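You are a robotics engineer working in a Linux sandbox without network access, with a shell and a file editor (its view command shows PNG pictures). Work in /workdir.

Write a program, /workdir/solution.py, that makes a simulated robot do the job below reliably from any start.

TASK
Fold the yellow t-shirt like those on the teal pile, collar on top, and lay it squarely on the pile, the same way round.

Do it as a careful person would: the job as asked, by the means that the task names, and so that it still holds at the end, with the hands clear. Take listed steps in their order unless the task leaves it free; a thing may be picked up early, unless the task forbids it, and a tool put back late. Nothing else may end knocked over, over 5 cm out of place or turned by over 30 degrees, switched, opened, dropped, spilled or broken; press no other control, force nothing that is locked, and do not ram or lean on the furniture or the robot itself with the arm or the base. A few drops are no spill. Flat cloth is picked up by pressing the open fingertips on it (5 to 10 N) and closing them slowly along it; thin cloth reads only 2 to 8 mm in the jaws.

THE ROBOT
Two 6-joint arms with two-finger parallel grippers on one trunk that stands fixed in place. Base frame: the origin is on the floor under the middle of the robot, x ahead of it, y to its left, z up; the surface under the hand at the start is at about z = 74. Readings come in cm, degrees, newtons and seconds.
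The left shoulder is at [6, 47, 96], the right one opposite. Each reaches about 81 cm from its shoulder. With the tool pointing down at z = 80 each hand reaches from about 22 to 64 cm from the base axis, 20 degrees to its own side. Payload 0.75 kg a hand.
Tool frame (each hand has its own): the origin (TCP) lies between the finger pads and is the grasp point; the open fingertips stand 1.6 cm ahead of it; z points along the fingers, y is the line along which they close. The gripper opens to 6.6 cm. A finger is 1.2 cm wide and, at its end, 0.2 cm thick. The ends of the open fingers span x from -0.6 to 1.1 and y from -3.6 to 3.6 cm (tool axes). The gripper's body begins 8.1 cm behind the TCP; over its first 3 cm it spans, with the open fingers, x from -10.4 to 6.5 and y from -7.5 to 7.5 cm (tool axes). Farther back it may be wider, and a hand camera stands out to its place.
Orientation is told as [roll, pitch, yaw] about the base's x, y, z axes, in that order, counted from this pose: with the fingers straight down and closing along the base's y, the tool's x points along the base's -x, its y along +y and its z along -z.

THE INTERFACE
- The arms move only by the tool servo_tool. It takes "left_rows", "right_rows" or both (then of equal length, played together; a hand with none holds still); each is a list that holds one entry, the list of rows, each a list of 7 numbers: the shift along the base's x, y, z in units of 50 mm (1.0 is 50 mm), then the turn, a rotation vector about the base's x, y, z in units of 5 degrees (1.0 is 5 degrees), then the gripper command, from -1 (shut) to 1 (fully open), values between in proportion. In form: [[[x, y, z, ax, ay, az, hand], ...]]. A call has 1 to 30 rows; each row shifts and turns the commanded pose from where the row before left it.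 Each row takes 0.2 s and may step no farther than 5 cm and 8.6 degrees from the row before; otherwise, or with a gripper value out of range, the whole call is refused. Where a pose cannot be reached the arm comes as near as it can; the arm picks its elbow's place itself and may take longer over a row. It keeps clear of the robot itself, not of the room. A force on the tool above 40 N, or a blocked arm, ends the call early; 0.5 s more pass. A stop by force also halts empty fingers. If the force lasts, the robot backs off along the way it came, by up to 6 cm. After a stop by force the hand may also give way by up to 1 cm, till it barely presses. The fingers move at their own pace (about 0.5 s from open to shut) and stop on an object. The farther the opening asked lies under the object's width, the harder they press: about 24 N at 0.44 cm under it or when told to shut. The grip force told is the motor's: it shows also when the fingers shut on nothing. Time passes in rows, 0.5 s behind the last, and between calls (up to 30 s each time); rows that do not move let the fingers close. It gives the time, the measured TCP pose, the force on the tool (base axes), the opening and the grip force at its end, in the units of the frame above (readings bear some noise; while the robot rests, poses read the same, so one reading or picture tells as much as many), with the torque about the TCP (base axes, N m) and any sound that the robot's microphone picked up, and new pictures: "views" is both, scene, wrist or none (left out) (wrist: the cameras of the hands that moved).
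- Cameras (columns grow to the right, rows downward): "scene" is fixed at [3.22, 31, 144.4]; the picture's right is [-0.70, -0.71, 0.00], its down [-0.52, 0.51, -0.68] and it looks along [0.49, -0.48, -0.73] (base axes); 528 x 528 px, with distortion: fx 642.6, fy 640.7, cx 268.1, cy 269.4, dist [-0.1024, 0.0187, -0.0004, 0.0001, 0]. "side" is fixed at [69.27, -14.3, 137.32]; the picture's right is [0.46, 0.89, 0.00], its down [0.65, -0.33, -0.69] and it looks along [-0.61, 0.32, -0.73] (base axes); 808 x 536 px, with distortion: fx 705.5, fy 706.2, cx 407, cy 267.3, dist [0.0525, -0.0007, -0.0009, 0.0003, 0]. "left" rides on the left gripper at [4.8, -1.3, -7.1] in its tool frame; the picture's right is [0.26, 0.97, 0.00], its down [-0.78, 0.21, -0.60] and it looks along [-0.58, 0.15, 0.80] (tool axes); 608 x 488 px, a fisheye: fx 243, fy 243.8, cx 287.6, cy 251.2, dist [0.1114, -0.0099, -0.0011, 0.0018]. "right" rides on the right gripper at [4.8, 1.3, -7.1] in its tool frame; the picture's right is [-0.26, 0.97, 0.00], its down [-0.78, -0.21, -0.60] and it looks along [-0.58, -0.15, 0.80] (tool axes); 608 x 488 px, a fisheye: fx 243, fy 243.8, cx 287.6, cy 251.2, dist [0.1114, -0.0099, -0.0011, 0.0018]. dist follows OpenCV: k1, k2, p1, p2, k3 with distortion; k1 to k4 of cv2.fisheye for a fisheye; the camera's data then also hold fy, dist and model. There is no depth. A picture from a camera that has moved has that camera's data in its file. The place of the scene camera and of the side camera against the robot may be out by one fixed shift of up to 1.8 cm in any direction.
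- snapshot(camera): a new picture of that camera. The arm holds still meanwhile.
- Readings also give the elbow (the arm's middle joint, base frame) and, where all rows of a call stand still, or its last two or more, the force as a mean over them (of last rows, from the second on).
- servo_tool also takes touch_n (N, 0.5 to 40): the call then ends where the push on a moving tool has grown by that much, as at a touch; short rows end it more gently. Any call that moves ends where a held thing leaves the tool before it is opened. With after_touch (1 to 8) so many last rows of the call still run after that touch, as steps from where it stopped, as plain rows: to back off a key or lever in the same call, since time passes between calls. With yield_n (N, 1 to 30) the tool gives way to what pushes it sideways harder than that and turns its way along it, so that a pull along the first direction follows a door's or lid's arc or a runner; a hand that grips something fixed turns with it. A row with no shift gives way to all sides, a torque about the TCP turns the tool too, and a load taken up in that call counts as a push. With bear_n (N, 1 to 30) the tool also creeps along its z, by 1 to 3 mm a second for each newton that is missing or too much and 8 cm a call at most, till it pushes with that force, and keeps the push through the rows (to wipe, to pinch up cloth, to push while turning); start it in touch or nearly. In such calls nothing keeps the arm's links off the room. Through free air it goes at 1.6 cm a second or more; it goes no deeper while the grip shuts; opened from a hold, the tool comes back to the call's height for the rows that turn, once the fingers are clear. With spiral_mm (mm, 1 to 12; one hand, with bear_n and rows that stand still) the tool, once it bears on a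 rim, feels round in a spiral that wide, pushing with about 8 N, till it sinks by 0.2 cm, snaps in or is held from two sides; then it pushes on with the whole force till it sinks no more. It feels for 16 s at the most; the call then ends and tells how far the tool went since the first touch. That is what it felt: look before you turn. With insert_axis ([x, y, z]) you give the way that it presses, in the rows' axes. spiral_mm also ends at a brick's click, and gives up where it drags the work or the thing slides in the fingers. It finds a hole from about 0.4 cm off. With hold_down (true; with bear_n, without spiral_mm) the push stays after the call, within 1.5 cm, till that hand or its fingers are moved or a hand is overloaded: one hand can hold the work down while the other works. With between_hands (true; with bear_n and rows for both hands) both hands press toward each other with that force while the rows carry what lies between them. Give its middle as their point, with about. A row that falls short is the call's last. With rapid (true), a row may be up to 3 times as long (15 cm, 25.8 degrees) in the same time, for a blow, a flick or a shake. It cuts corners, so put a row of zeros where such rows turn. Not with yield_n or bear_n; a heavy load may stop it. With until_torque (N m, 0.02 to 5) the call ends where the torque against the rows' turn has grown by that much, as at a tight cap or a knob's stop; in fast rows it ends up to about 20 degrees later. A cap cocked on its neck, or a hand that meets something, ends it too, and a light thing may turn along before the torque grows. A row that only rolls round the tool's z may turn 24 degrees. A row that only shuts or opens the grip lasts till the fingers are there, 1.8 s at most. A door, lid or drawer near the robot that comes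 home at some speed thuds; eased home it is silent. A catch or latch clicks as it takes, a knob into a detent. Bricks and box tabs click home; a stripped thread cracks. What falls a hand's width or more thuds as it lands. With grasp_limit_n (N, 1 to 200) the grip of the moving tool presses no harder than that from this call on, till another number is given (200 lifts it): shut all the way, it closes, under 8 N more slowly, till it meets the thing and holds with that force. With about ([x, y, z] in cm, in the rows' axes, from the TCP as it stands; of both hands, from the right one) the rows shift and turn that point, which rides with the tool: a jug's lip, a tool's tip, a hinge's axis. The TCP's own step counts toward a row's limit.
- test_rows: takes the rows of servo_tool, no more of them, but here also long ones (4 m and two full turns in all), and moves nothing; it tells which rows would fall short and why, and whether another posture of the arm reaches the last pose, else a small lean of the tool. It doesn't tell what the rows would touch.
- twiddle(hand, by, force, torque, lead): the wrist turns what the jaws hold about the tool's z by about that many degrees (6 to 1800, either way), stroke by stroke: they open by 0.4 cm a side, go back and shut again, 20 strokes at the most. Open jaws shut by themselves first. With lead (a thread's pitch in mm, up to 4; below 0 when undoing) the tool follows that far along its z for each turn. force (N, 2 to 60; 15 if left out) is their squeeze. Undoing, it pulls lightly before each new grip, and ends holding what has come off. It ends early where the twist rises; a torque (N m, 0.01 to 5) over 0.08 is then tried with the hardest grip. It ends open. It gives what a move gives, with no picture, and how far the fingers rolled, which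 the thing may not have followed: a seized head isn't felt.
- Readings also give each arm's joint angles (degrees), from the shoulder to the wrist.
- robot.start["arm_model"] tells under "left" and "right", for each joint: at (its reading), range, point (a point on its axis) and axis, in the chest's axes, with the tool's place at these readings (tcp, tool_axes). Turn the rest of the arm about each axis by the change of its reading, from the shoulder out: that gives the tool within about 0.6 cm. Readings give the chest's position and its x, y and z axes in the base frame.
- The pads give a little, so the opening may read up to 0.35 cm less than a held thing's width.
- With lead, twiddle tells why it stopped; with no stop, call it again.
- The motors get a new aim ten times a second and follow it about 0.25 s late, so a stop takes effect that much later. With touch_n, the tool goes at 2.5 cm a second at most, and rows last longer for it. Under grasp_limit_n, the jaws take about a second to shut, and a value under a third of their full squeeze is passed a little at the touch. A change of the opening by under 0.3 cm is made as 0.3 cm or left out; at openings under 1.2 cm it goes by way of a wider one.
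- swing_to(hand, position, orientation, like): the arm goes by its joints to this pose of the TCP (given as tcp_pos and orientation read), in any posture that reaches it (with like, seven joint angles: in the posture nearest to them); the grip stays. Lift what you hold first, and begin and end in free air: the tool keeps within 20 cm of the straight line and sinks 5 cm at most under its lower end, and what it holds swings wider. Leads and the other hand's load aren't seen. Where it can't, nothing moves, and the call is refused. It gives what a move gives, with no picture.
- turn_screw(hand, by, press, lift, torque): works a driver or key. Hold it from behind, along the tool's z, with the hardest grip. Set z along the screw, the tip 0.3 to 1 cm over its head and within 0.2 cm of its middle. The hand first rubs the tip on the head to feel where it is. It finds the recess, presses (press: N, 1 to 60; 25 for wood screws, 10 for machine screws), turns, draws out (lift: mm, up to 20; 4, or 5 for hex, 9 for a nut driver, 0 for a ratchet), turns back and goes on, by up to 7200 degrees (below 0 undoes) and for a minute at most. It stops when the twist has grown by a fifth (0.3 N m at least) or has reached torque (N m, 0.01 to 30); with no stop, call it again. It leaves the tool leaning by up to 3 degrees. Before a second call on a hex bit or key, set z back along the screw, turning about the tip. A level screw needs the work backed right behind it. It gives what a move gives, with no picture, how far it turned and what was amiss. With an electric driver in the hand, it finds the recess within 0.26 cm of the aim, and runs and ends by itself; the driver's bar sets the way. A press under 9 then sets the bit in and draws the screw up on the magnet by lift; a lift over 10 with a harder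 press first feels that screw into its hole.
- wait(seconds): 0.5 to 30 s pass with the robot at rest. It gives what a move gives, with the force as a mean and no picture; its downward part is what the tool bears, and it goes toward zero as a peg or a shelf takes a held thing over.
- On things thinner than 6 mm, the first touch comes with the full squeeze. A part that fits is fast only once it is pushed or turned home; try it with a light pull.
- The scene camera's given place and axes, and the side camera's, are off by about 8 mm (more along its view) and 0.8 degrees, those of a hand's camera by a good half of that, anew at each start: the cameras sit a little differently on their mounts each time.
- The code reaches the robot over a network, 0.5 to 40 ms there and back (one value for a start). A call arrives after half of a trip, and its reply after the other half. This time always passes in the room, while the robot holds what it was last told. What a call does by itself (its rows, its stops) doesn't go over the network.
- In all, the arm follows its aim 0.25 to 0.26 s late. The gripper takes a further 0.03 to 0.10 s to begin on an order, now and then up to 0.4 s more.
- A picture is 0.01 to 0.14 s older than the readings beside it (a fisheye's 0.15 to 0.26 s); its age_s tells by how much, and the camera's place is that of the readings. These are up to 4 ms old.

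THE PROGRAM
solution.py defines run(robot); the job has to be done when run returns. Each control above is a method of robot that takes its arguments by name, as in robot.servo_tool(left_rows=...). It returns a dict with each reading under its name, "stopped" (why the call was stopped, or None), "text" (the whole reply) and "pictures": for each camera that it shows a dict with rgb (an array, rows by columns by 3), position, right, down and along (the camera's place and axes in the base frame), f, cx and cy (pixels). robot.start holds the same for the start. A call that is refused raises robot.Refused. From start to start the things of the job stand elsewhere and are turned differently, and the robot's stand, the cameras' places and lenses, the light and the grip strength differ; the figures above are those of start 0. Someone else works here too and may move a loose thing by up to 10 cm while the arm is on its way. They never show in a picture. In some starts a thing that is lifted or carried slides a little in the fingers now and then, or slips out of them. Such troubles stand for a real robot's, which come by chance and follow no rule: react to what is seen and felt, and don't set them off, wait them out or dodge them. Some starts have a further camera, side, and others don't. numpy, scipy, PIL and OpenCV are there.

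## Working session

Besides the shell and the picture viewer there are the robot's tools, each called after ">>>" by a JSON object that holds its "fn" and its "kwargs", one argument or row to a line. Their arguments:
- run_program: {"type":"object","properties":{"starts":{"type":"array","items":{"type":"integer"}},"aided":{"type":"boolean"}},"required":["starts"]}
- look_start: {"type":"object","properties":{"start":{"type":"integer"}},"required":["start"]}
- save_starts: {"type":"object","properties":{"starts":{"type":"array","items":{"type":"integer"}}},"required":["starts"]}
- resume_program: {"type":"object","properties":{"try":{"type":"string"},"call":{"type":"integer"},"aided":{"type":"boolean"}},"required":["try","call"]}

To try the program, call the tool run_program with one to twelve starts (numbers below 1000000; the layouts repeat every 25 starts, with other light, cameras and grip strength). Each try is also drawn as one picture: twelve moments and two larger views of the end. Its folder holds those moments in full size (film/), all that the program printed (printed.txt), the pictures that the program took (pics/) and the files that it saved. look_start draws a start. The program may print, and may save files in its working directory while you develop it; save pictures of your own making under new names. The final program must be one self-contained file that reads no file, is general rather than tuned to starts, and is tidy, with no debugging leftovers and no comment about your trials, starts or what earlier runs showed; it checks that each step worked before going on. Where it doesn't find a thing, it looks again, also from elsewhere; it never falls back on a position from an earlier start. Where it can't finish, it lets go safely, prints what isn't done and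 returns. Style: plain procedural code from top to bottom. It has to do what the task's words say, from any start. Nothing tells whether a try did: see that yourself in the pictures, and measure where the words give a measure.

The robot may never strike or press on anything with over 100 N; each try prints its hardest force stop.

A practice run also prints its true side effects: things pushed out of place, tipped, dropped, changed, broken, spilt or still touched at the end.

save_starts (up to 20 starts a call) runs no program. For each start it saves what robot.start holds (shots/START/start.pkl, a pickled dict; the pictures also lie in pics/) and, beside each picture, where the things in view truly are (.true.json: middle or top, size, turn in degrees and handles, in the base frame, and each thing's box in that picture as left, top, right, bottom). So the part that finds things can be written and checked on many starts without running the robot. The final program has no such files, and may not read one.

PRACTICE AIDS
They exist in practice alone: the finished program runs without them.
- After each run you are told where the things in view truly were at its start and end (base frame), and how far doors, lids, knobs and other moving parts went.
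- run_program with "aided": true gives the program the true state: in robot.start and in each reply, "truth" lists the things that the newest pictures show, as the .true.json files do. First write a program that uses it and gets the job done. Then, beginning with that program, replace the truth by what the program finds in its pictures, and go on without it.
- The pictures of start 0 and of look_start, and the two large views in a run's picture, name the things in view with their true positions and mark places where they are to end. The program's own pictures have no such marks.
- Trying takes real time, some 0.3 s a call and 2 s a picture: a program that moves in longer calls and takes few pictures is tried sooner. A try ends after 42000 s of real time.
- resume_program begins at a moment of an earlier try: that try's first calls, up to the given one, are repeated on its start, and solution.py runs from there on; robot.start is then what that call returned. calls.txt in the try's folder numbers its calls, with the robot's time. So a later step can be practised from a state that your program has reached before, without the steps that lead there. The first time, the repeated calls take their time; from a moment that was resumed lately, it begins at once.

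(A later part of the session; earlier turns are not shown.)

```bash
cd /workdir && ls && cat dev/build.sh && md5sum src/* && wc -l src/*
```

```text
dev
pics
runs
shots
solution.py
src
start0
#!/bin/sh
# build.sh overlay.py : dev build;  build.sh : final build
cd /workdir; cat src/[a-z]_*.py > solution.py
[ -n "$1" ] && cat dev/hooks.py "$1" >> solution.py
python3 -c "import ast;ast.parse(open('/workdir/solution.py').read())" && wc -l solution.py
c6f23083612be12ba164fb0de5f289ee  src/a_arm.py
483f8815388fe8bfa814c531418c2aae  src/b_see.py
177ef2230d66a94cfef10cc950bff6ce  src/c_fold.py
f0254cb8ad3c59f0b7d15cb2dbd6b03f  src/d_pile.py
  218 src/a_arm.py
  282 src/b_see.py
  439 src/c_fold.py
  349 src/d_pile.py
 1288 total
```

```bash
cd /workdir && cat src/a_arm.py
```

```text
"""Fold the yellow t-shirt like those on the teal pile and lay it on the pile.

Lengths are in cm and angles in degrees. A hand's place is seven numbers: the fingertips' x, y, z,
the heading, the lean of the fingers towards it, their tilt along the closing line, and the opening.
"""
import re

import cv2
import numpy as np
from scipy.optimize import least_squares
from scipy.spatial.transform import Rotation

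HANDS = ('left', 'right')
SIDE = {'left': 1, 'right': -1}
TABLE = 74.0
FULL_OPENING = 6.6
TIP = 1.6                      # fingertips ahead of the TCP
WRIST = 21.6                   # wrist centre behind the fingertips
WRIST_REACH = 58.0             # of the wrist centre from the shoulder
ARM_LENGTH = 60.6
LOWEST_UPPER_ARM = 12.5
MOST_LEAN = 47
DOWN = np.diag([-1.0, 1.0, -1.0])
JOINTS = [0, 1, 3, 4, 5, 6]    # the readings that belong to a joint
DROOP = np.array([0.0, 0.45, 0.35, 0.0, 0.0, 0.0])       # a joint settles this far past its command
FRICTION = np.array([0.12, 1.0, 0.55, 0.2, 0.3, 0.0])    # and trails it by this much
# Spread of an arm's flaws: camera turn (3) and shift (3), joint offsets (6), sag of three joints.
FLAW_SPREAD = np.array([0.5] * 3 + [0.6] * 3 + [1.5] * 3 + [3.0] * 3 + [1.0] * 3)


# ---------------------------------------------------------------- the arms

def turn(vector):
    return Rotation.from_rotvec(vector, degrees=True).as_matrix()


def turn_between(old, new):
    return Rotation.from_matrix(new @ old.T).as_rotvec(degrees=True)


def direction(angle):
    return np.array([np.cos(np.radians(angle)), np.sin(np.radians(angle))])


def bearing(vector):
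    return np.degrees(np.arctan2(vector[1], vector[0]))


def read_pose(reading, hand):
    axes = Rotation.from_euler('xyz', reading[hand + '_orientation'], degrees=True).as_matrix() @ DOWN
    return np.array(reading[hand + '_tcp_pos']), axes


def read_joints(reading, hand):
    return np.array(reading[hand + '_joint angles'])[JOINTS]


def make_arm(start, hand):
    model = start['arm_model'][hand]
    chest = np.array(start['chest position'])
    axes = np.array(model['axis'])[JOINTS]
    tcp, tool = read_pose(start, hand)
    return {'at': np.array(model['at'])[JOINTS], 'range': np.array(model['range'])[JOINTS],
            'points': np.array(model['point'])[JOINTS] + chest,
            'axes': axes / np.linalg.norm(axes, axis=1)[:, None], 'tcp': tcp, 'tool': tool,
            'flaws': np.zeros(len(FLAW_SPREAD)), 'trail': np.zeros(6), 'yellow limits': [],
            'place': np.r_[tcp + TIP * tool[:, 2], 0, 0, 0, FULL_OPENING]}


def chain(arm, joints):
    """The TCP, the tool's axes, and for each joint its axis and the TCP's motion per radian."""
    rotation, shift, axes, points = np.eye(3), np.zeros(3), [], []
    for axis, point, step in zip(arm['axes'], arm['points'], turn(arm['axes'] * (joints - arm['at'])[:, None])):
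        axes.append(rotation @ axis)
        points.append(rotation @ point + shift)
        shift = shift + rotation @ (point - step @ point)
        rotation = rotation @ step
    tcp = rotation @ arm['tcp'] + shift
    return tcp, rotation @ arm['tool'], np.array(axes), np.cross(axes, tcp - np.array(points))


def joint_error(flaws, motion):
    """How far the joints truly stand from their readings."""
    error = flaws[6:12].copy()
    error[[1, 2, 4]] -= flaws[12:15] * motion[[1, 2, 4], 2] / [50, 30, 20]
    return error


def tool_axes(place):
    return Rotation.from_euler('ZYX', [place[3], -place[4], place[5]], degrees=True).as_matrix() @ DOWN


def within_reach(arm, tip, tool):
    """Whether the arm gets its fingertips there with the elbow bent and the shoulder short of its stop."""
    wrist = tip - WRIST * tool[:, 2] - arm['points'][1]
    span = np.linalg.norm(wrist)
    if span > WRIST_REACH:
        return False
    upper_arm = np.degrees(np.arcsin(wrist[2] / span) + np.arccos(span / ARM_LENGTH))
    return upper_arm + arm['flaws'][7] + 1.4 * arm['flaws'][12] > LOWEST_UPPER_ARM


def lean_to_reach(rig, hand, place):
    """The place, leaning along its heading as much as the arm needs to get there."""
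    arm, place = rig[hand], np.array(place, float)
    away = np.sign(direction(place[3]) @ (place[:2] - arm['points'][1, :2]))
    while not within_reach(arm, place[:3], tool_axes(place)) and away * place[4] < MOST_LEAN:
        place[4] += 0.5 * away
    return place


def pose_at(arm, place):
    """The TCP and the tool's axes at a place, leaning away from the shoulder if the arm needs it."""
    tool = tool_axes(place)
    step = turn(np.r_[0.5 * direction(bearing(place[:2] - arm['points'][1, :2]) - 90), 0])
    while not within_reach(arm, place[:3], tool) and tool[2, 2] < -0.6:
        tool = step @ tool
    return place[:3] - TIP * tool[:, 2], tool


def joints_for(arm, place, joints):
    """The joint readings, near the given ones, at which the hand truly is at this place."""
    goal, goal_tool = pose_at(arm, place)
    for _ in range(40):
        tcp, tool, axes, motion = chain(arm, joints)
        miss = np.r_[goal - tcp, 20 * np.radians(turn_between(tool, goal_tool))]
        if np.abs(miss).max() < 0.005:
            break
        slope = np.r_[motion.T, 20 * axes.T]
        step = np.degrees(np.linalg.solve(slope.T @ slope + 0.5 * np.eye(6), slope.T @ miss))
        joints = np.clip(joints + step * min(1, 10 / np.abs(step).max()), *(arm['range'] + [3, -3]).T)
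    return joints - joint_error(arm['flaws'], motion)


def fingertips(rig, hand):
    """Where the fingertips truly are."""
    arm, joints = rig[hand], read_joints(rig['now'], hand)
    tcp, tool = chain(arm, joints + joint_error(arm['flaws'], chain(arm, joints)[3]))[:2]
    return tcp + TIP * tool[:, 2]


def grip_command(opening):
    return float(np.clip(2 * opening / FULL_OPENING - 1, -1, 1))


def rows_along(rig, hand, places):
    """Rows that lead the hand from where it is through the places, allowing for droop and friction."""
    arm = rig[hand]
    joints = read_joints(rig['now'], hand)
    tcp, tool = chain(arm, joints - DROOP + FRICTION * arm['trail'])[:2]
    rows = []
    for place in places:
        ahead = joints_for(arm, place, joints)
        arm['trail'] = np.clip(arm['trail'] + (ahead - joints) / 0.3, -1, 1)
        next_tcp, next_tool = chain(arm, ahead - DROOP + FRICTION * arm['trail'])[:2]
        rows.append([*(next_tcp - tcp) / 5, *turn_between(tool, next_tool) / 5, grip_command(place[6])])
        joints, tcp, tool = ahead, next_tcp, next_tool
    return np.array(rows)


def play(rig, rows, **options):
    """Play each hand's rows in one call. Gives the number of rows that ran."""
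    rig['now'] = rig['robot'].servo_tool(**{hand + '_rows': [r.tolist()] for hand, r in rows.items()}, **options)
    last = re.search(r'(?:out of reach[^\n]*?|stopped in )row (\d+)', rig['now']['text'])
    return int(last.group(1)) if last else len(next(iter(rows.values())))


def hindered(reply):
    """Whether a call was stopped, or kept a hand well short of its aim."""
    short = max(map(float, re.findall(r'short by ([\d.]+) cm', reply['text'])), default=0)
    return bool(reply['stopped']) or 'the other arm' in reply['text'] or short > 2


def follow(rig, paths, pace, **options):
    """Lead each hand through its list of places, by at most pace cm a row. Gives how many of them were reached."""
    paths = {hand: np.array([rig[hand]['place'], *path], float) for hand, path in paths.items()}
    legs = np.array([np.diff(path, axis=0) for path in paths.values()])
    sizes = np.maximum(np.linalg.norm(legs[..., :3], axis=2) / pace, np.linalg.norm(legs[..., 3:6], axis=2) / 7.5)
    counts = np.maximum(np.ceil(sizes.max(axis=0)), 1).astype(int)
    places = {hand: np.concatenate([np.linspace(a, b, n + 1)[1:] for a, b, n in zip(path, path[1:], counts)])
              for hand, path in paths.items()}
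    done = 0
    while done < counts.sum():
        rows = {hand: rows_along(rig, hand, way[done:done + 30]) for hand, way in places.items()}
        sizes = [np.maximum(np.linalg.norm(r[:, :3], axis=1) / 0.98, np.linalg.norm(r[:, 3:6], axis=1) / 1.7)
                 for r in rows.values()]
        parts = np.clip(np.ceil(np.max(sizes, axis=0)), 1, 30).astype(int)
        ends = np.cumsum(parts)
        count = ends[ends <= 30][-1]
        rows = {hand: np.repeat(np.c_[r[:, :6] / parts[:, None], r[:, 6]], parts, axis=0)[:count]
                for hand, r in rows.items()}
        done += 1 + np.searchsorted(ends, play(rig, rows, **options))
        for hand, way in places.items():
            rig[hand]['place'] = way[done - 1]
        if hindered(rig['now']):
            settle(rig, places)
            return np.searchsorted(np.cumsum(counts), done)
    return len(counts)


def settle(rig, hands):
    """Take where the fingertips have got to as the place that the hands go on from."""
    for hand in hands:
        rig[hand]['place'] = np.r_[fingertips(rig, hand), rig[hand]['place'][3:]]


def move(rig, paths, pace=4.0, **options):
    """Follow the paths to their end."""
    if follow(rig, paths, pace, **options) < len(next(iter(paths.values()))):
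        raise RuntimeError('an arm was stopped on its way')


def changed(place, **changes):
    """A copy of a place with some of its numbers set anew."""
    place = np.array(place, float)
    for name, value in changes.items():
        place[('x', 'y', 'z', 'heading', 'lean', 'tilt', 'opening').index(name)] = value
    return place
```

```bash
cd /workdir && cat src/c_fold.py
```

```text
# ---------------------------------------------------------------- folded garments

PILE_TOP = TABLE + 4.2
PILE_EDGE = PILE_TOP - 1.4     # the height at which the top shirt is widest
PACKET_EDGE = 1.0              # and that of the folded yellow shirt above what it lies on


def rectangle(size):
    return np.array([[1, 1], [1, -1], [-1, -1], [-1, 1]]) * np.asarray(size) / 2


def collar_shape(size):
    """The outline of a folded shirt with its collar ahead."""
    half = size * np.array([[-0.5, 0.43], [-0.455, 0.5], [0.41, 0.5], [0.5, 0.25], [0.455, 0.125]])
    return np.r_[half, half[::-1] * [1, -1]]


def fit_box(points, grain, shape, frame, size):
    """The frame and size, near the given ones, at which an outline fits edge points, and how badly it does."""
    def misses(numbers):
        return beyond(shape(numbers[3:]), to_frame(numbers, points)) / grain

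    numbers = robust_fit(misses, np.r_[frame, size], np.array([4, 4, 8, 2, 2]))
    return {'frame': numbers[:3], 'size': numbers[3:], 'miss': np.log1p(misses(numbers) ** 2).mean()}


def look_over(rig, spot):
    """Views of a spot from three sides, by the right hand."""
    lift_hands(rig)
    move(rig, {'left': [REST['left']]})
    views = []
    for heading in (0, -70, -130):
        x, y = spot - 3 * direction(heading)
        views += look_from(rig, {'right': np.array([max(x, 30), y, 98, heading, -5, 0, FULL_OPENING])})
    return views


def locate_pile(rig, spot):
    """The frame, towards the collar, and the size of the teal pile near a spot."""
    for _ in range(4):
        views = look_over(rig, spot)
        patch = patch_of(rig, views, 'teal', PILE_EDGE)
        if patch is None:
            spot = np.array([spot[0], max(spot[1] - 15, -60)])
            continue
        middle, size, angle = cv2.minAreaRect(patch.astype(np.float32))
        if np.linalg.norm(middle - spot) < 6:
            angle = (angle + 90 * (size[0] < size[1]) + 90) % 180 - 90
            points, grain = edge_points(rig, views, 'teal', PILE_EDGE)
            fits = [fit_box(points, grain, collar_shape, [*middle, angle + flip], sorted(size, reverse=True))
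                    for flip in (0, 180)]
            pile = min(fits, key=lambda fit: fit['miss'])
            if pile['miss'] < 1.5:
                return {**pile, 'size': pile['size'] + 1}
        spot = np.array(middle)
    raise RuntimeError('the teal pile was not found')


# ---------------------------------------------------------------- handling cloth

HAND_ON = {1: 'left', -1: 'right'}
REST = mirrored(36, 23, 95, 0, 0)
CLEAR = 87.0                   # fingertips this high pass over everything on the table
NEAREST = 22.0                 # fingertips on the table keep this far ahead, or the hand meets the robot's stand
FARTHEST = 74.0                # and they get no farther than this from their shoulder


def overreach(rig, hand, point):
    return np.linalg.norm(point - rig[hand]['points'][1, :2]) - FARTHEST


def lift_hands(rig):
    low = {hand: [changed(rig[hand]['place'], z=CLEAR)] for hand in HANDS if rig[hand]['place'][2] < CLEAR - 2}
    if low:
        move(rig, low)


def rest(rig):
    """Take each hand back to its own side, from where both can go anywhere without crossing."""
    lift_hands(rig)
    move(rig, {hand: [place] for hand, place in REST.items()})


def look_over_shirt(rig):
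    rest(rig)
    return [view for spot in ((30, 15, 97, 0, -3), (50, 12, 97, -10, 8)) for view in look_from(rig, mirrored(*spot))]


def relocate(rig, shirt):
    """Look at the shirt, wherever it now lies, and bring its frame and fold lines up to date."""
    for _ in range(3):
        views = look_over_shirt(rig)
        fits = [locate_shirt(rig, views, shirt, shirt['frame'])]
        patch = patch_of(rig, views, 'yellow', CLOTH)
        if fits[0]['miss'] > 3 and patch is not None:
            outline, angles = folded_outline(shirt['half'], shirt['folds']), shirt['frame'][2] + np.arange(-45, 46, 5)
            fits.append(locate_shirt(rig, views, shirt, rough_frame(patch, outline, angles)))
        best = min(fits, key=lambda fit: fit['miss'])
        if best['miss'] < 8:
            shirt.update(best)
            return views
    raise RuntimeError('the shirt has lost its shape')


def press_down(rig, places, force):
    """Set the fingertips on the cloth and bear on it, allowing for the way that they creep outward then."""
    creep = {hand: 0.06 * force * direction(bearing(place[:2] - rig[hand]['points'][1, :2]))
             for hand, place in places.items()}
    for rises, pace in (((6, 2), 4), ((0.2,), 1)):
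        move(rig, {hand: [place + np.r_[-creep[hand], rise, 0, 0, 0, 0] for rise in rises]
                   for hand, place in places.items()}, pace)
    rows = {hand: np.array([[0] * 6 + [grip_command(place[6])]] * 5) for hand, place in places.items()}
    play(rig, rows, bear_n=force, insert_axis=[0, 0, -1])


def holding(rig, hand):
    return rig['now'][hand + '_opening'] > 0.12


def closing_rows(place, point):
    """Rows that shut the fingers in six steps while the hand slides to a point, most slowly on flat cloth."""
    beats = 3 if place[2] <= CLOTH else 1
    openings = np.repeat(np.linspace(place[6], 0, 7), beats)[beats - beats // 2:][:6 * beats]
    shift = (point - place[:2]) / len(openings) / 5
    return np.array([[*shift, 0, 0, 0, 0, grip_command(opening)] for opening in openings] + [[0] * 6 + [-1]])


def pinch(rig, places, points):
    """Press the open fingers on the cloth, shut them while each hand slides to its point, and lift."""
    press_down(rig, places, 7)
    rows = {hand: closing_rows(place, points[hand]) for hand, place in places.items()}
    done = play(rig, rows, bear_n=7, insert_axis=[0, 0, -1])
    if all(done < len(r) for r in rows.values()):
        play(rig, {hand: r[done:] for hand, r in rows.items()}, bear_n=7, insert_axis=[0, 0, -1])
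    for hand, place in places.items():
        rig[hand]['place'] = np.r_[fingertips(rig, hand), place[3:6], 0]
    follow(rig, {hand: [changed(rig[hand]['place'], x=max(points[hand][0], NEAREST + 0.5), z=place[2] + 3.3)]
                 for hand, place in places.items()}, 1.8)


def make_grip(point, edges, ways, lean, outer, height=CLOTH, slide=(0, 0), tilt=0):
    """How to pinch at a point inside edges (bearing outward, distance), in one of some ways (heading, opening).

    The finger on the outer side (1 for left of the heading, -1 for right) does the closing, while the hand slides.
    """
    return {'aim': point, 'point': point, 'edges': edges, 'ways': ways, 'lean': lean, 'outer': outer,
            'height': height, 'slide': np.array(slide), 'tilt': tilt, 'deeper': 0}


def grip_place(rig, hand, grip):
    """The place at which the open fingers come down, in the first of a grip's ways that is in easy reach."""
    for heading, opening in grip['ways']:
        opening = min(opening + grip['deeper'], FULL_OPENING)
        middle = grip['point'] + grip['outer'] * opening / 2 * direction(heading + 90)
        place = lean_to_reach(rig, hand, [*middle, grip['height'], heading, grip['lean'], grip['tilt'], opening])
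        if abs(place[4] - grip['lean']) < 5:
            break
    return place


def place_above(rig, hand, grip):
    """A place over a grip from which the hand's camera sees it."""
    x, y, _, heading, lean = grip_place(rig, hand, grip)[:5]
    x, y = [x, y] - 0.16 * max(0, lean - 10) * direction(heading)
    return np.array([x, y, max(CLEAR + 2, grip['height'] + 12), heading, lean, 0, FULL_OPENING])


def take_hold(rig, grips, outline):
    """Look closely at each grip's edges and pinch there; a hand that comes up empty tries again, then farther in.

    Gives False, with both hands empty, if the cloth no longer lies within its outline or a hand gets no hold.
    """
    empty = dict(grips)
    for deeper in (0, 0, 0.4, 0.8, 1.2):
        views = look_from(rig, {hand: place_above(rig, hand, grip) for hand, grip in empty.items()})
        height = np.mean([grip['height'] for grip in empty.values()]) + 0.1
        if len(empty) == 2 and not lies_as_seen(rig, views, 'yellow', outline, height, 1.6):
            return False
        for view, grip in zip(views, empty.values()):
            for angle, distance in grip['edges']:
                edge = edge_near(rig, [view], grip['point'] + distance * direction(angle), direction(angle), height)
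                grip['point'] = edge - (distance + deeper) * direction(angle)
            grip['point'][0], grip['deeper'] = max(grip['point'][0], NEAREST), deeper
        pinch(rig, {hand: grip_place(rig, hand, grip) for hand, grip in empty.items()},
              {hand: grip['point'] + grip['slide'] for hand, grip in empty.items()})
        empty = {hand: grip for hand, grip in grips.items() if not holding(rig, hand)}
        if not empty:
            return True
    lay_down(rig)
    return False


def let_go(rig, pushes):
    """Open the fingers while each hand pushes on, which unrolls what it held, and lift it away."""
    paths = {}
    for hand, push in pushes.items():
        place, push = rig[hand]['place'], np.r_[push, np.zeros(5)]
        paths[hand] = [changed(place + share * push, opening=opening) for share, opening in ((0.3, 1.3), (0.7, 2.6))]
        paths[hand] += [changed(place + push, opening=2.6), changed(place + push, opening=2.6, z=CLEAR)]
    if follow(rig, paths, 3) < 4:
        for hand in pushes:
            opened = changed(rig[hand]['place'], opening=2.6)
            follow(rig, {hand: [opened, opened, changed(opened, z=CLEAR), REST[hand]]}, 3)


def lay_down(rig):
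    """Lower whatever the hands hold, where they are, and let it go."""
    places = {hand: rig[hand]['place'] for hand in HANDS if rig[hand]['place'][6] == 0 and holding(rig, hand)}
    if places:
        follow(rig, {hand: [changed(place, z=min(place[2], PILE_TOP + 2))] for hand, place in places.items()}, 2)
        let_go(rig, {hand: np.zeros(2) for hand in places})


def turn_over(rig, paths, pushes):
    """Carry the held cloth along the paths and let it go there. Gives whether that was done.

    If it slips from a hand on the first half of the way, the other hand lays it back; later, that goes on alone.
    """
    starts = {hand: changed(rig[hand]['place'], z=CLOTH + 1.5) for hand in paths}
    done = follow(rig, {hand: path[:-2] for hand, path in paths.items()}, 2.5)
    if done < 4 and not all(holding(rig, hand) for hand in paths):
        move(rig, {hand: [*path[:done][::-1], starts[hand]] for hand, path in paths.items()}, 2)
        let_go(rig, {hand: -pushes[hand] for hand in paths})
        return False
    for _ in range(3):
        done += follow(rig, {hand: path[done:] for hand, path in paths.items()}, 1.5)
        if all(done == len(path) for path in paths.values()):
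            let_go(rig, {hand: pushes[hand] for hand in paths})
            return True
    raise RuntimeError('an arm was stopped while it carried the cloth')


def leading_spots(shirt, goal):
    """For each hand a spot on the shirt, at the edge that leads on the way to a frame, and a heading."""
    ahead, aside = to_frame(shirt['frame'], to_table(goal, [24, 0])) - [24, 0]
    shoulders = {side: [39, side * 5.5] if side in shirt['folds'] else [36.5, side * 15] for side in HAND_ON}
    hips = {side: [8, side * (5.5 if side in shirt['folds'] else 10)] for side in HAND_ON}
    if abs(ahead) > abs(aside):
        return {HAND_ON[side]: (spot, -side * 40) for side, spot in (shoulders if ahead > 0 else hips).items()}
    side = int(np.sign(aside))
    return {HAND_ON[-side]: (hips[side], side * 85), HAND_ON[side]: (shoulders[side], -side * 25)}


def slide_shirt(rig, shirt, goal):
    """Draw the shirt over the table to a new frame, with two shut hands pressed on it."""
    frame, spots = shirt['frame'], leading_spots(shirt, goal)
    starts = {}
    for hand, (spot, heading) in spots.items():
        while spot[0] > WAIST and max(overreach(rig, hand, to_table(f, spot)) for f in (frame, goal)) > -1.5:
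            spot[0] -= 0.5
        ends = [lean_to_reach(rig, hand, [*to_table(f, spot), CLOTH, heading, 0, 0, 0]) for f in (frame, goal)]
        starts[hand] = changed(ends[0], lean=max(end[4] for end in ends))
    rest(rig)
    move(rig, {hand: [changed(start, z=CLEAR)] for hand, start in starts.items()})
    press_down(rig, starts, 4)
    ways = {hand: to_table(goal, spots[hand][0]) - fingertips(rig, hand)[:2] for hand in starts}
    count = min(int(max(map(np.linalg.norm, ways.values())) / 1.2) + 2, 30)
    rows = {hand: np.array([[*(way + 0.4 * way / np.linalg.norm(way)) / count / 5, 0, 0, 0, 0, -1]] * count)
            for hand, way in ways.items()}
    play(rig, rows, bear_n=4, insert_axis=[0, 0, -1])
    settle(rig, starts)
    shirt['frame'] = np.array(goal, float)


# ---------------------------------------------------------------- the side folds

HEM_REACH = 4.3                # the hem's middle lies this far from the side being folded, for the far arm to reach
CHEST = 31.0                   # along the shirt, where the sleeves come to lie
CUFF_DEPTH = 2.6               # how far inside the edge the cuff is pinched
HEM_DEPTH = {1: 2.2, -1: 1.5}  # and the hem's corner, on the left and on the right
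SLIDE_TURN = (4, 8)            # one slide turns the shirt no more than this, with no side or one side folded
HAND_ROOM = 3.5                # the left cuff is drawn in by this much, as furniture may stand right beside it


def working_frame(shirt, side, pile):
    """Where the shirt should lie for both hands to reach a side, clear of the pile and of things on the left."""
    frame, half = shirt['frame'], shirt['half']
    angle = np.sign(frame[2]) * max(0, abs(frame[2]) - SLIDE_TURN[len(shirt['folds'])])
    goal = np.array([NEAREST + 1.5 + max(0, side * half[HEM, 1] * direction(angle)[1]), -side * HEM_REACH, angle])
    if 1 not in shirt['folds']:
        goal[1] -= max(0, to_table(goal, half[CUFF_HIGH])[1] - shirt['leftmost'] + HAND_ROOM * (side > 0))
    outline = folded_outline(half, shirt['folds'])
    while beyond(rectangle(pile['size']), to_frame(pile['frame'], to_table(goal, outline))).min() < 1.5:
        goal[1] += 0.25
    return goal


def bring_in_reach(rig, shirt, side, pile):
    """Slide the shirt, if need be, sideways and then lengthwise until a side can be folded."""
    for attempt in range(6):
        frame, goal = shirt['frame'], working_frame(shirt, side, pile)
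        shifts = to_table(goal, [[0, 0], [CHEST, 0]]) - to_table(frame, [[0, 0], [CHEST, 0]])
        room = side < 0 or to_table(frame, shirt['half'][CUFF_HIGH])[1] < shirt['leftmost'] - HAND_ROOM + 1
        between = side * frame[1] < -0.5 and -side * to_table(frame, [CHEST, 0])[1] < 7.5
        ahead = goal[0] - frame[0]
        if not room or abs(frame[2]) > 9 or not between and np.abs(shifts[:, 1]).max() > 1.5:
            goal[0] = frame[0] + np.clip(ahead, *0.4 * abs(shifts[:, 1].mean()) * np.array([-1, 1]))
        elif not -1.5 < ahead < (0.9 if attempt < 2 else 2):
            goal = np.r_[to_table(frame, [ahead + 0.3, 0]), frame[2]]
        else:
            return
        slide_shirt(rig, shirt, goal)
        relocate(rig, shirt)
    raise RuntimeError('the shirt could not be drawn within reach')


def cuff_grip(shirt, side):
    """The grip across the cuff, a little above its middle."""
    frame, half = shirt['frame'], shirt['half']
    heading = frame[2] + side * bearing(half[CUFF_HIGH] - half[CUFF_LOW])
    point = to_table(frame, (0.4 * half[CUFF_LOW] + 0.6 * half[CUFF_HIGH]) * [1, side])
    point -= CUFF_DEPTH * direction(heading + side * 90)
    return make_grip(point, [(heading + side * 90, CUFF_DEPTH)], [(heading, CUFF_DEPTH + 1)], 20 * (side > 0), side)


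def hem_grip(shirt, side):
    """The grip at the hem's corner, aslant so that the other side's arm gets there past the stand."""
    frame, depth = shirt['frame'], HEM_DEPTH[side]
    point = to_table(frame, [1, side * (shirt['half'][HEM, 1] - depth)])
    edges = [(frame[2] + 180, 1), (frame[2] + side * 90, depth)]
    ways = [(heading, (depth + 0.7) / direction(heading - frame[2])[0]) for heading in -side * np.arange(45, 66, 2)]
    return make_grip(point, edges * 2, ways, -25, side, slide=1.4 * direction(frame[2]), tilt=-2.5 * (side > 0))


def side_paths(rig, shirt, side, grips, edge):
    """The arcs on which the hands turn a side over a line that lies at a distance from the shirt's middle."""
    frame, paths = shirt['frame'], {}
    for hand, grip in grips.items():
        start = rig[hand]['place'][3:6]
        if hand == HAND_ON[side]:
            slack, ahead, height, swing = 1.2, -0.5, 1.6 + 0.7 * (-side in shirt['folds']), 0.8
            end = np.array([2 * frame[2] - start[0], 8, 0])
        else:
            slack, ahead, height, swing = 1.0, 1.4, 1.5, 1.0
            end = np.array([0, -12, side * 30])
        along, across = to_frame(frame, grip['aim']) - [0, side * grip['deeper']]
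        radius = side * across - edge - slack - 0.9 * grip['deeper']
        paths[hand] = []
        for angle in (50, 70, 90, 110, 130, 150, 165, 180):
            inward, up = radius * (direction(angle) * [-1, 1] + [1, 0])
            x, y = to_table(frame, [along + ahead, across - side * inward])
            pose = start + (end - start) * min((angle - 30) / 120, 1)
            paths[hand].append(np.array([max(x, NEAREST), y, CLOTH + height + swing * up, *pose, 0]))
    return paths


def side_grips(shirt, side):
    return {HAND_ON[side]: cuff_grip(shirt, side), HAND_ON[-side]: hem_grip(shirt, side)}


def turn_side_over(rig, shirt, side, grips, edge):
    """Carry what the grips hold of a side over its fold line. Gives whether that was done."""
    inward = direction(shirt['frame'][2] - side * 90)
    pushes = {HAND_ON[side]: 3.2 * inward, HAND_ON[-side]: inward}
    return turn_over(rig, side_paths(rig, shirt, side, grips, edge), pushes)


def tuck_in(rig, shirt, side, edge):
    """Make sure that a folded side ends at its line; a hem corner or a cuff that lies beyond is folded in anew."""
    for _ in range(4):
        views = relocate(rig, shirt)
        frame, patch = shirt['frame'], patch_of(rig, views, 'yellow', CLOTH)
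        tip = patch[np.argsort(patch @ direction(frame[2] + side * 90))[-8:]].mean(axis=0)
        along, across = to_frame(frame, tip)
        if side * across < edge + 1.5:
            return
        hand, corner = (HAND_ON[side], CUFF_HIGH) if along > WAIST else (HAND_ON[-side], HEM)
        grip = side_grips(shirt, side)[hand]
        grip['point'] = grip['aim'] + tip - to_table(frame, shirt['half'][corner] * [1, side])
        rest(rig)
        if take_hold(rig, {hand: grip}, shirt['outline']):
            turn_side_over(rig, shirt, side, {hand: grip}, edge)
    raise RuntimeError(f'the {HAND_ON[side]} side sticks out')


def fold_side(rig, shirt, side, pile):
    """Turn one side of the shirt, with its sleeve, over onto the back."""
    edge = pile['size'][1] / 2
    for _ in range(4):
        bring_in_reach(rig, shirt, side, pile)
        grips = side_grips(shirt, side)
        rest(rig)
        if take_hold(rig, grips, shirt['outline']) and turn_side_over(rig, shirt, side, grips, edge):
            shirt['folds'][side] = np.full(3, edge - 0.3)
            tuck_in(rig, shirt, side, edge)
            return
        relocate(rig, shirt)
    raise RuntimeError(f'the {HAND_ON[side]} side could not be folded in')


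def fold_sides(rig, shirt, pile):
    """Fold both sides in, first the one that is in reach, which leaves a strip."""
    relocate(rig, shirt)
    first = -1 if shirt['frame'][1] > 0.5 else 1
    for side in (first, -first):
        fold_side(rig, shirt, side, pile)


# ---------------------------------------------------------------- the fold in half

def shoulder_grips(shirt):
    """The grips that take each shoulder together with the side folded onto it."""
    frame, half, grips = shirt['frame'], shirt['half'], {}
    inset, down = 2.3, 3.2
    for hand, side in SIDE.items():
        across = shirt['folds'][side][2] - inset
        along = np.interp(across, half[[COLLAR, SHOULDER], 1], half[[COLLAR, SHOULDER], 0]) - down
        edges = [(frame[2], down), (frame[2] + side * 90, inset), (frame[2], down)]
        point = to_table(frame, [along, side * across])
        grips[hand] = make_grip(point, edges, [(frame[2] - side * 45, 4.3)], 35, side, CLOTH + 0.2)
    return grips


def peeling_paths(frame, grips):
    """The low paths on which the hands bring the shoulders to the hem, turning as the cloth does."""
    paths = {}
    for hand, side in SIDE.items():
        along, across = to_frame(frame, grips[hand]['point']) + [0, side * 0.5]
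        landing = max(0, NEAREST - frame[0]) + 2 + grips[hand]['deeper']
        stations = ((along - 0.5, 3.3, 45), (along - 3, 5.5, 45), (along - 8, 8, 65), (along - 20, 8, 90),
                    (landing + 9, 7, 120), (landing + 3.5, 5, 120), (landing, 2.5, 120))
        paths[hand] = [np.array([*to_table(frame, [ahead, across]), CLOTH + up, frame[2] - side * heading, 35, 0, 0])
                       for ahead, up, heading in stations]
    return paths


def fold_in_half(rig, shirt):
    """Take the strip by its shoulders and peel the chest over onto the lower half, which brings the collar on top."""
    for _ in range(5):
        frame, grips = shirt['frame'], shoulder_grips(shirt)
        pushes = {hand: 3 * direction(frame[2] + side * 165) for hand, side in SIDE.items()}
        if max(overreach(rig, hand, grip['point']) for hand, grip in grips.items()) > 0 or frame[0] < NEAREST - 1:
            slide_shirt(rig, shirt, np.array([NEAREST + 1, 0, 0]))
        elif take_hold(rig, grips, shirt['outline']) and turn_over(rig, peeling_paths(frame, grips), pushes):
            return
        relocate(rig, shirt)
    raise RuntimeError('the shirt could not be folded in half')
```

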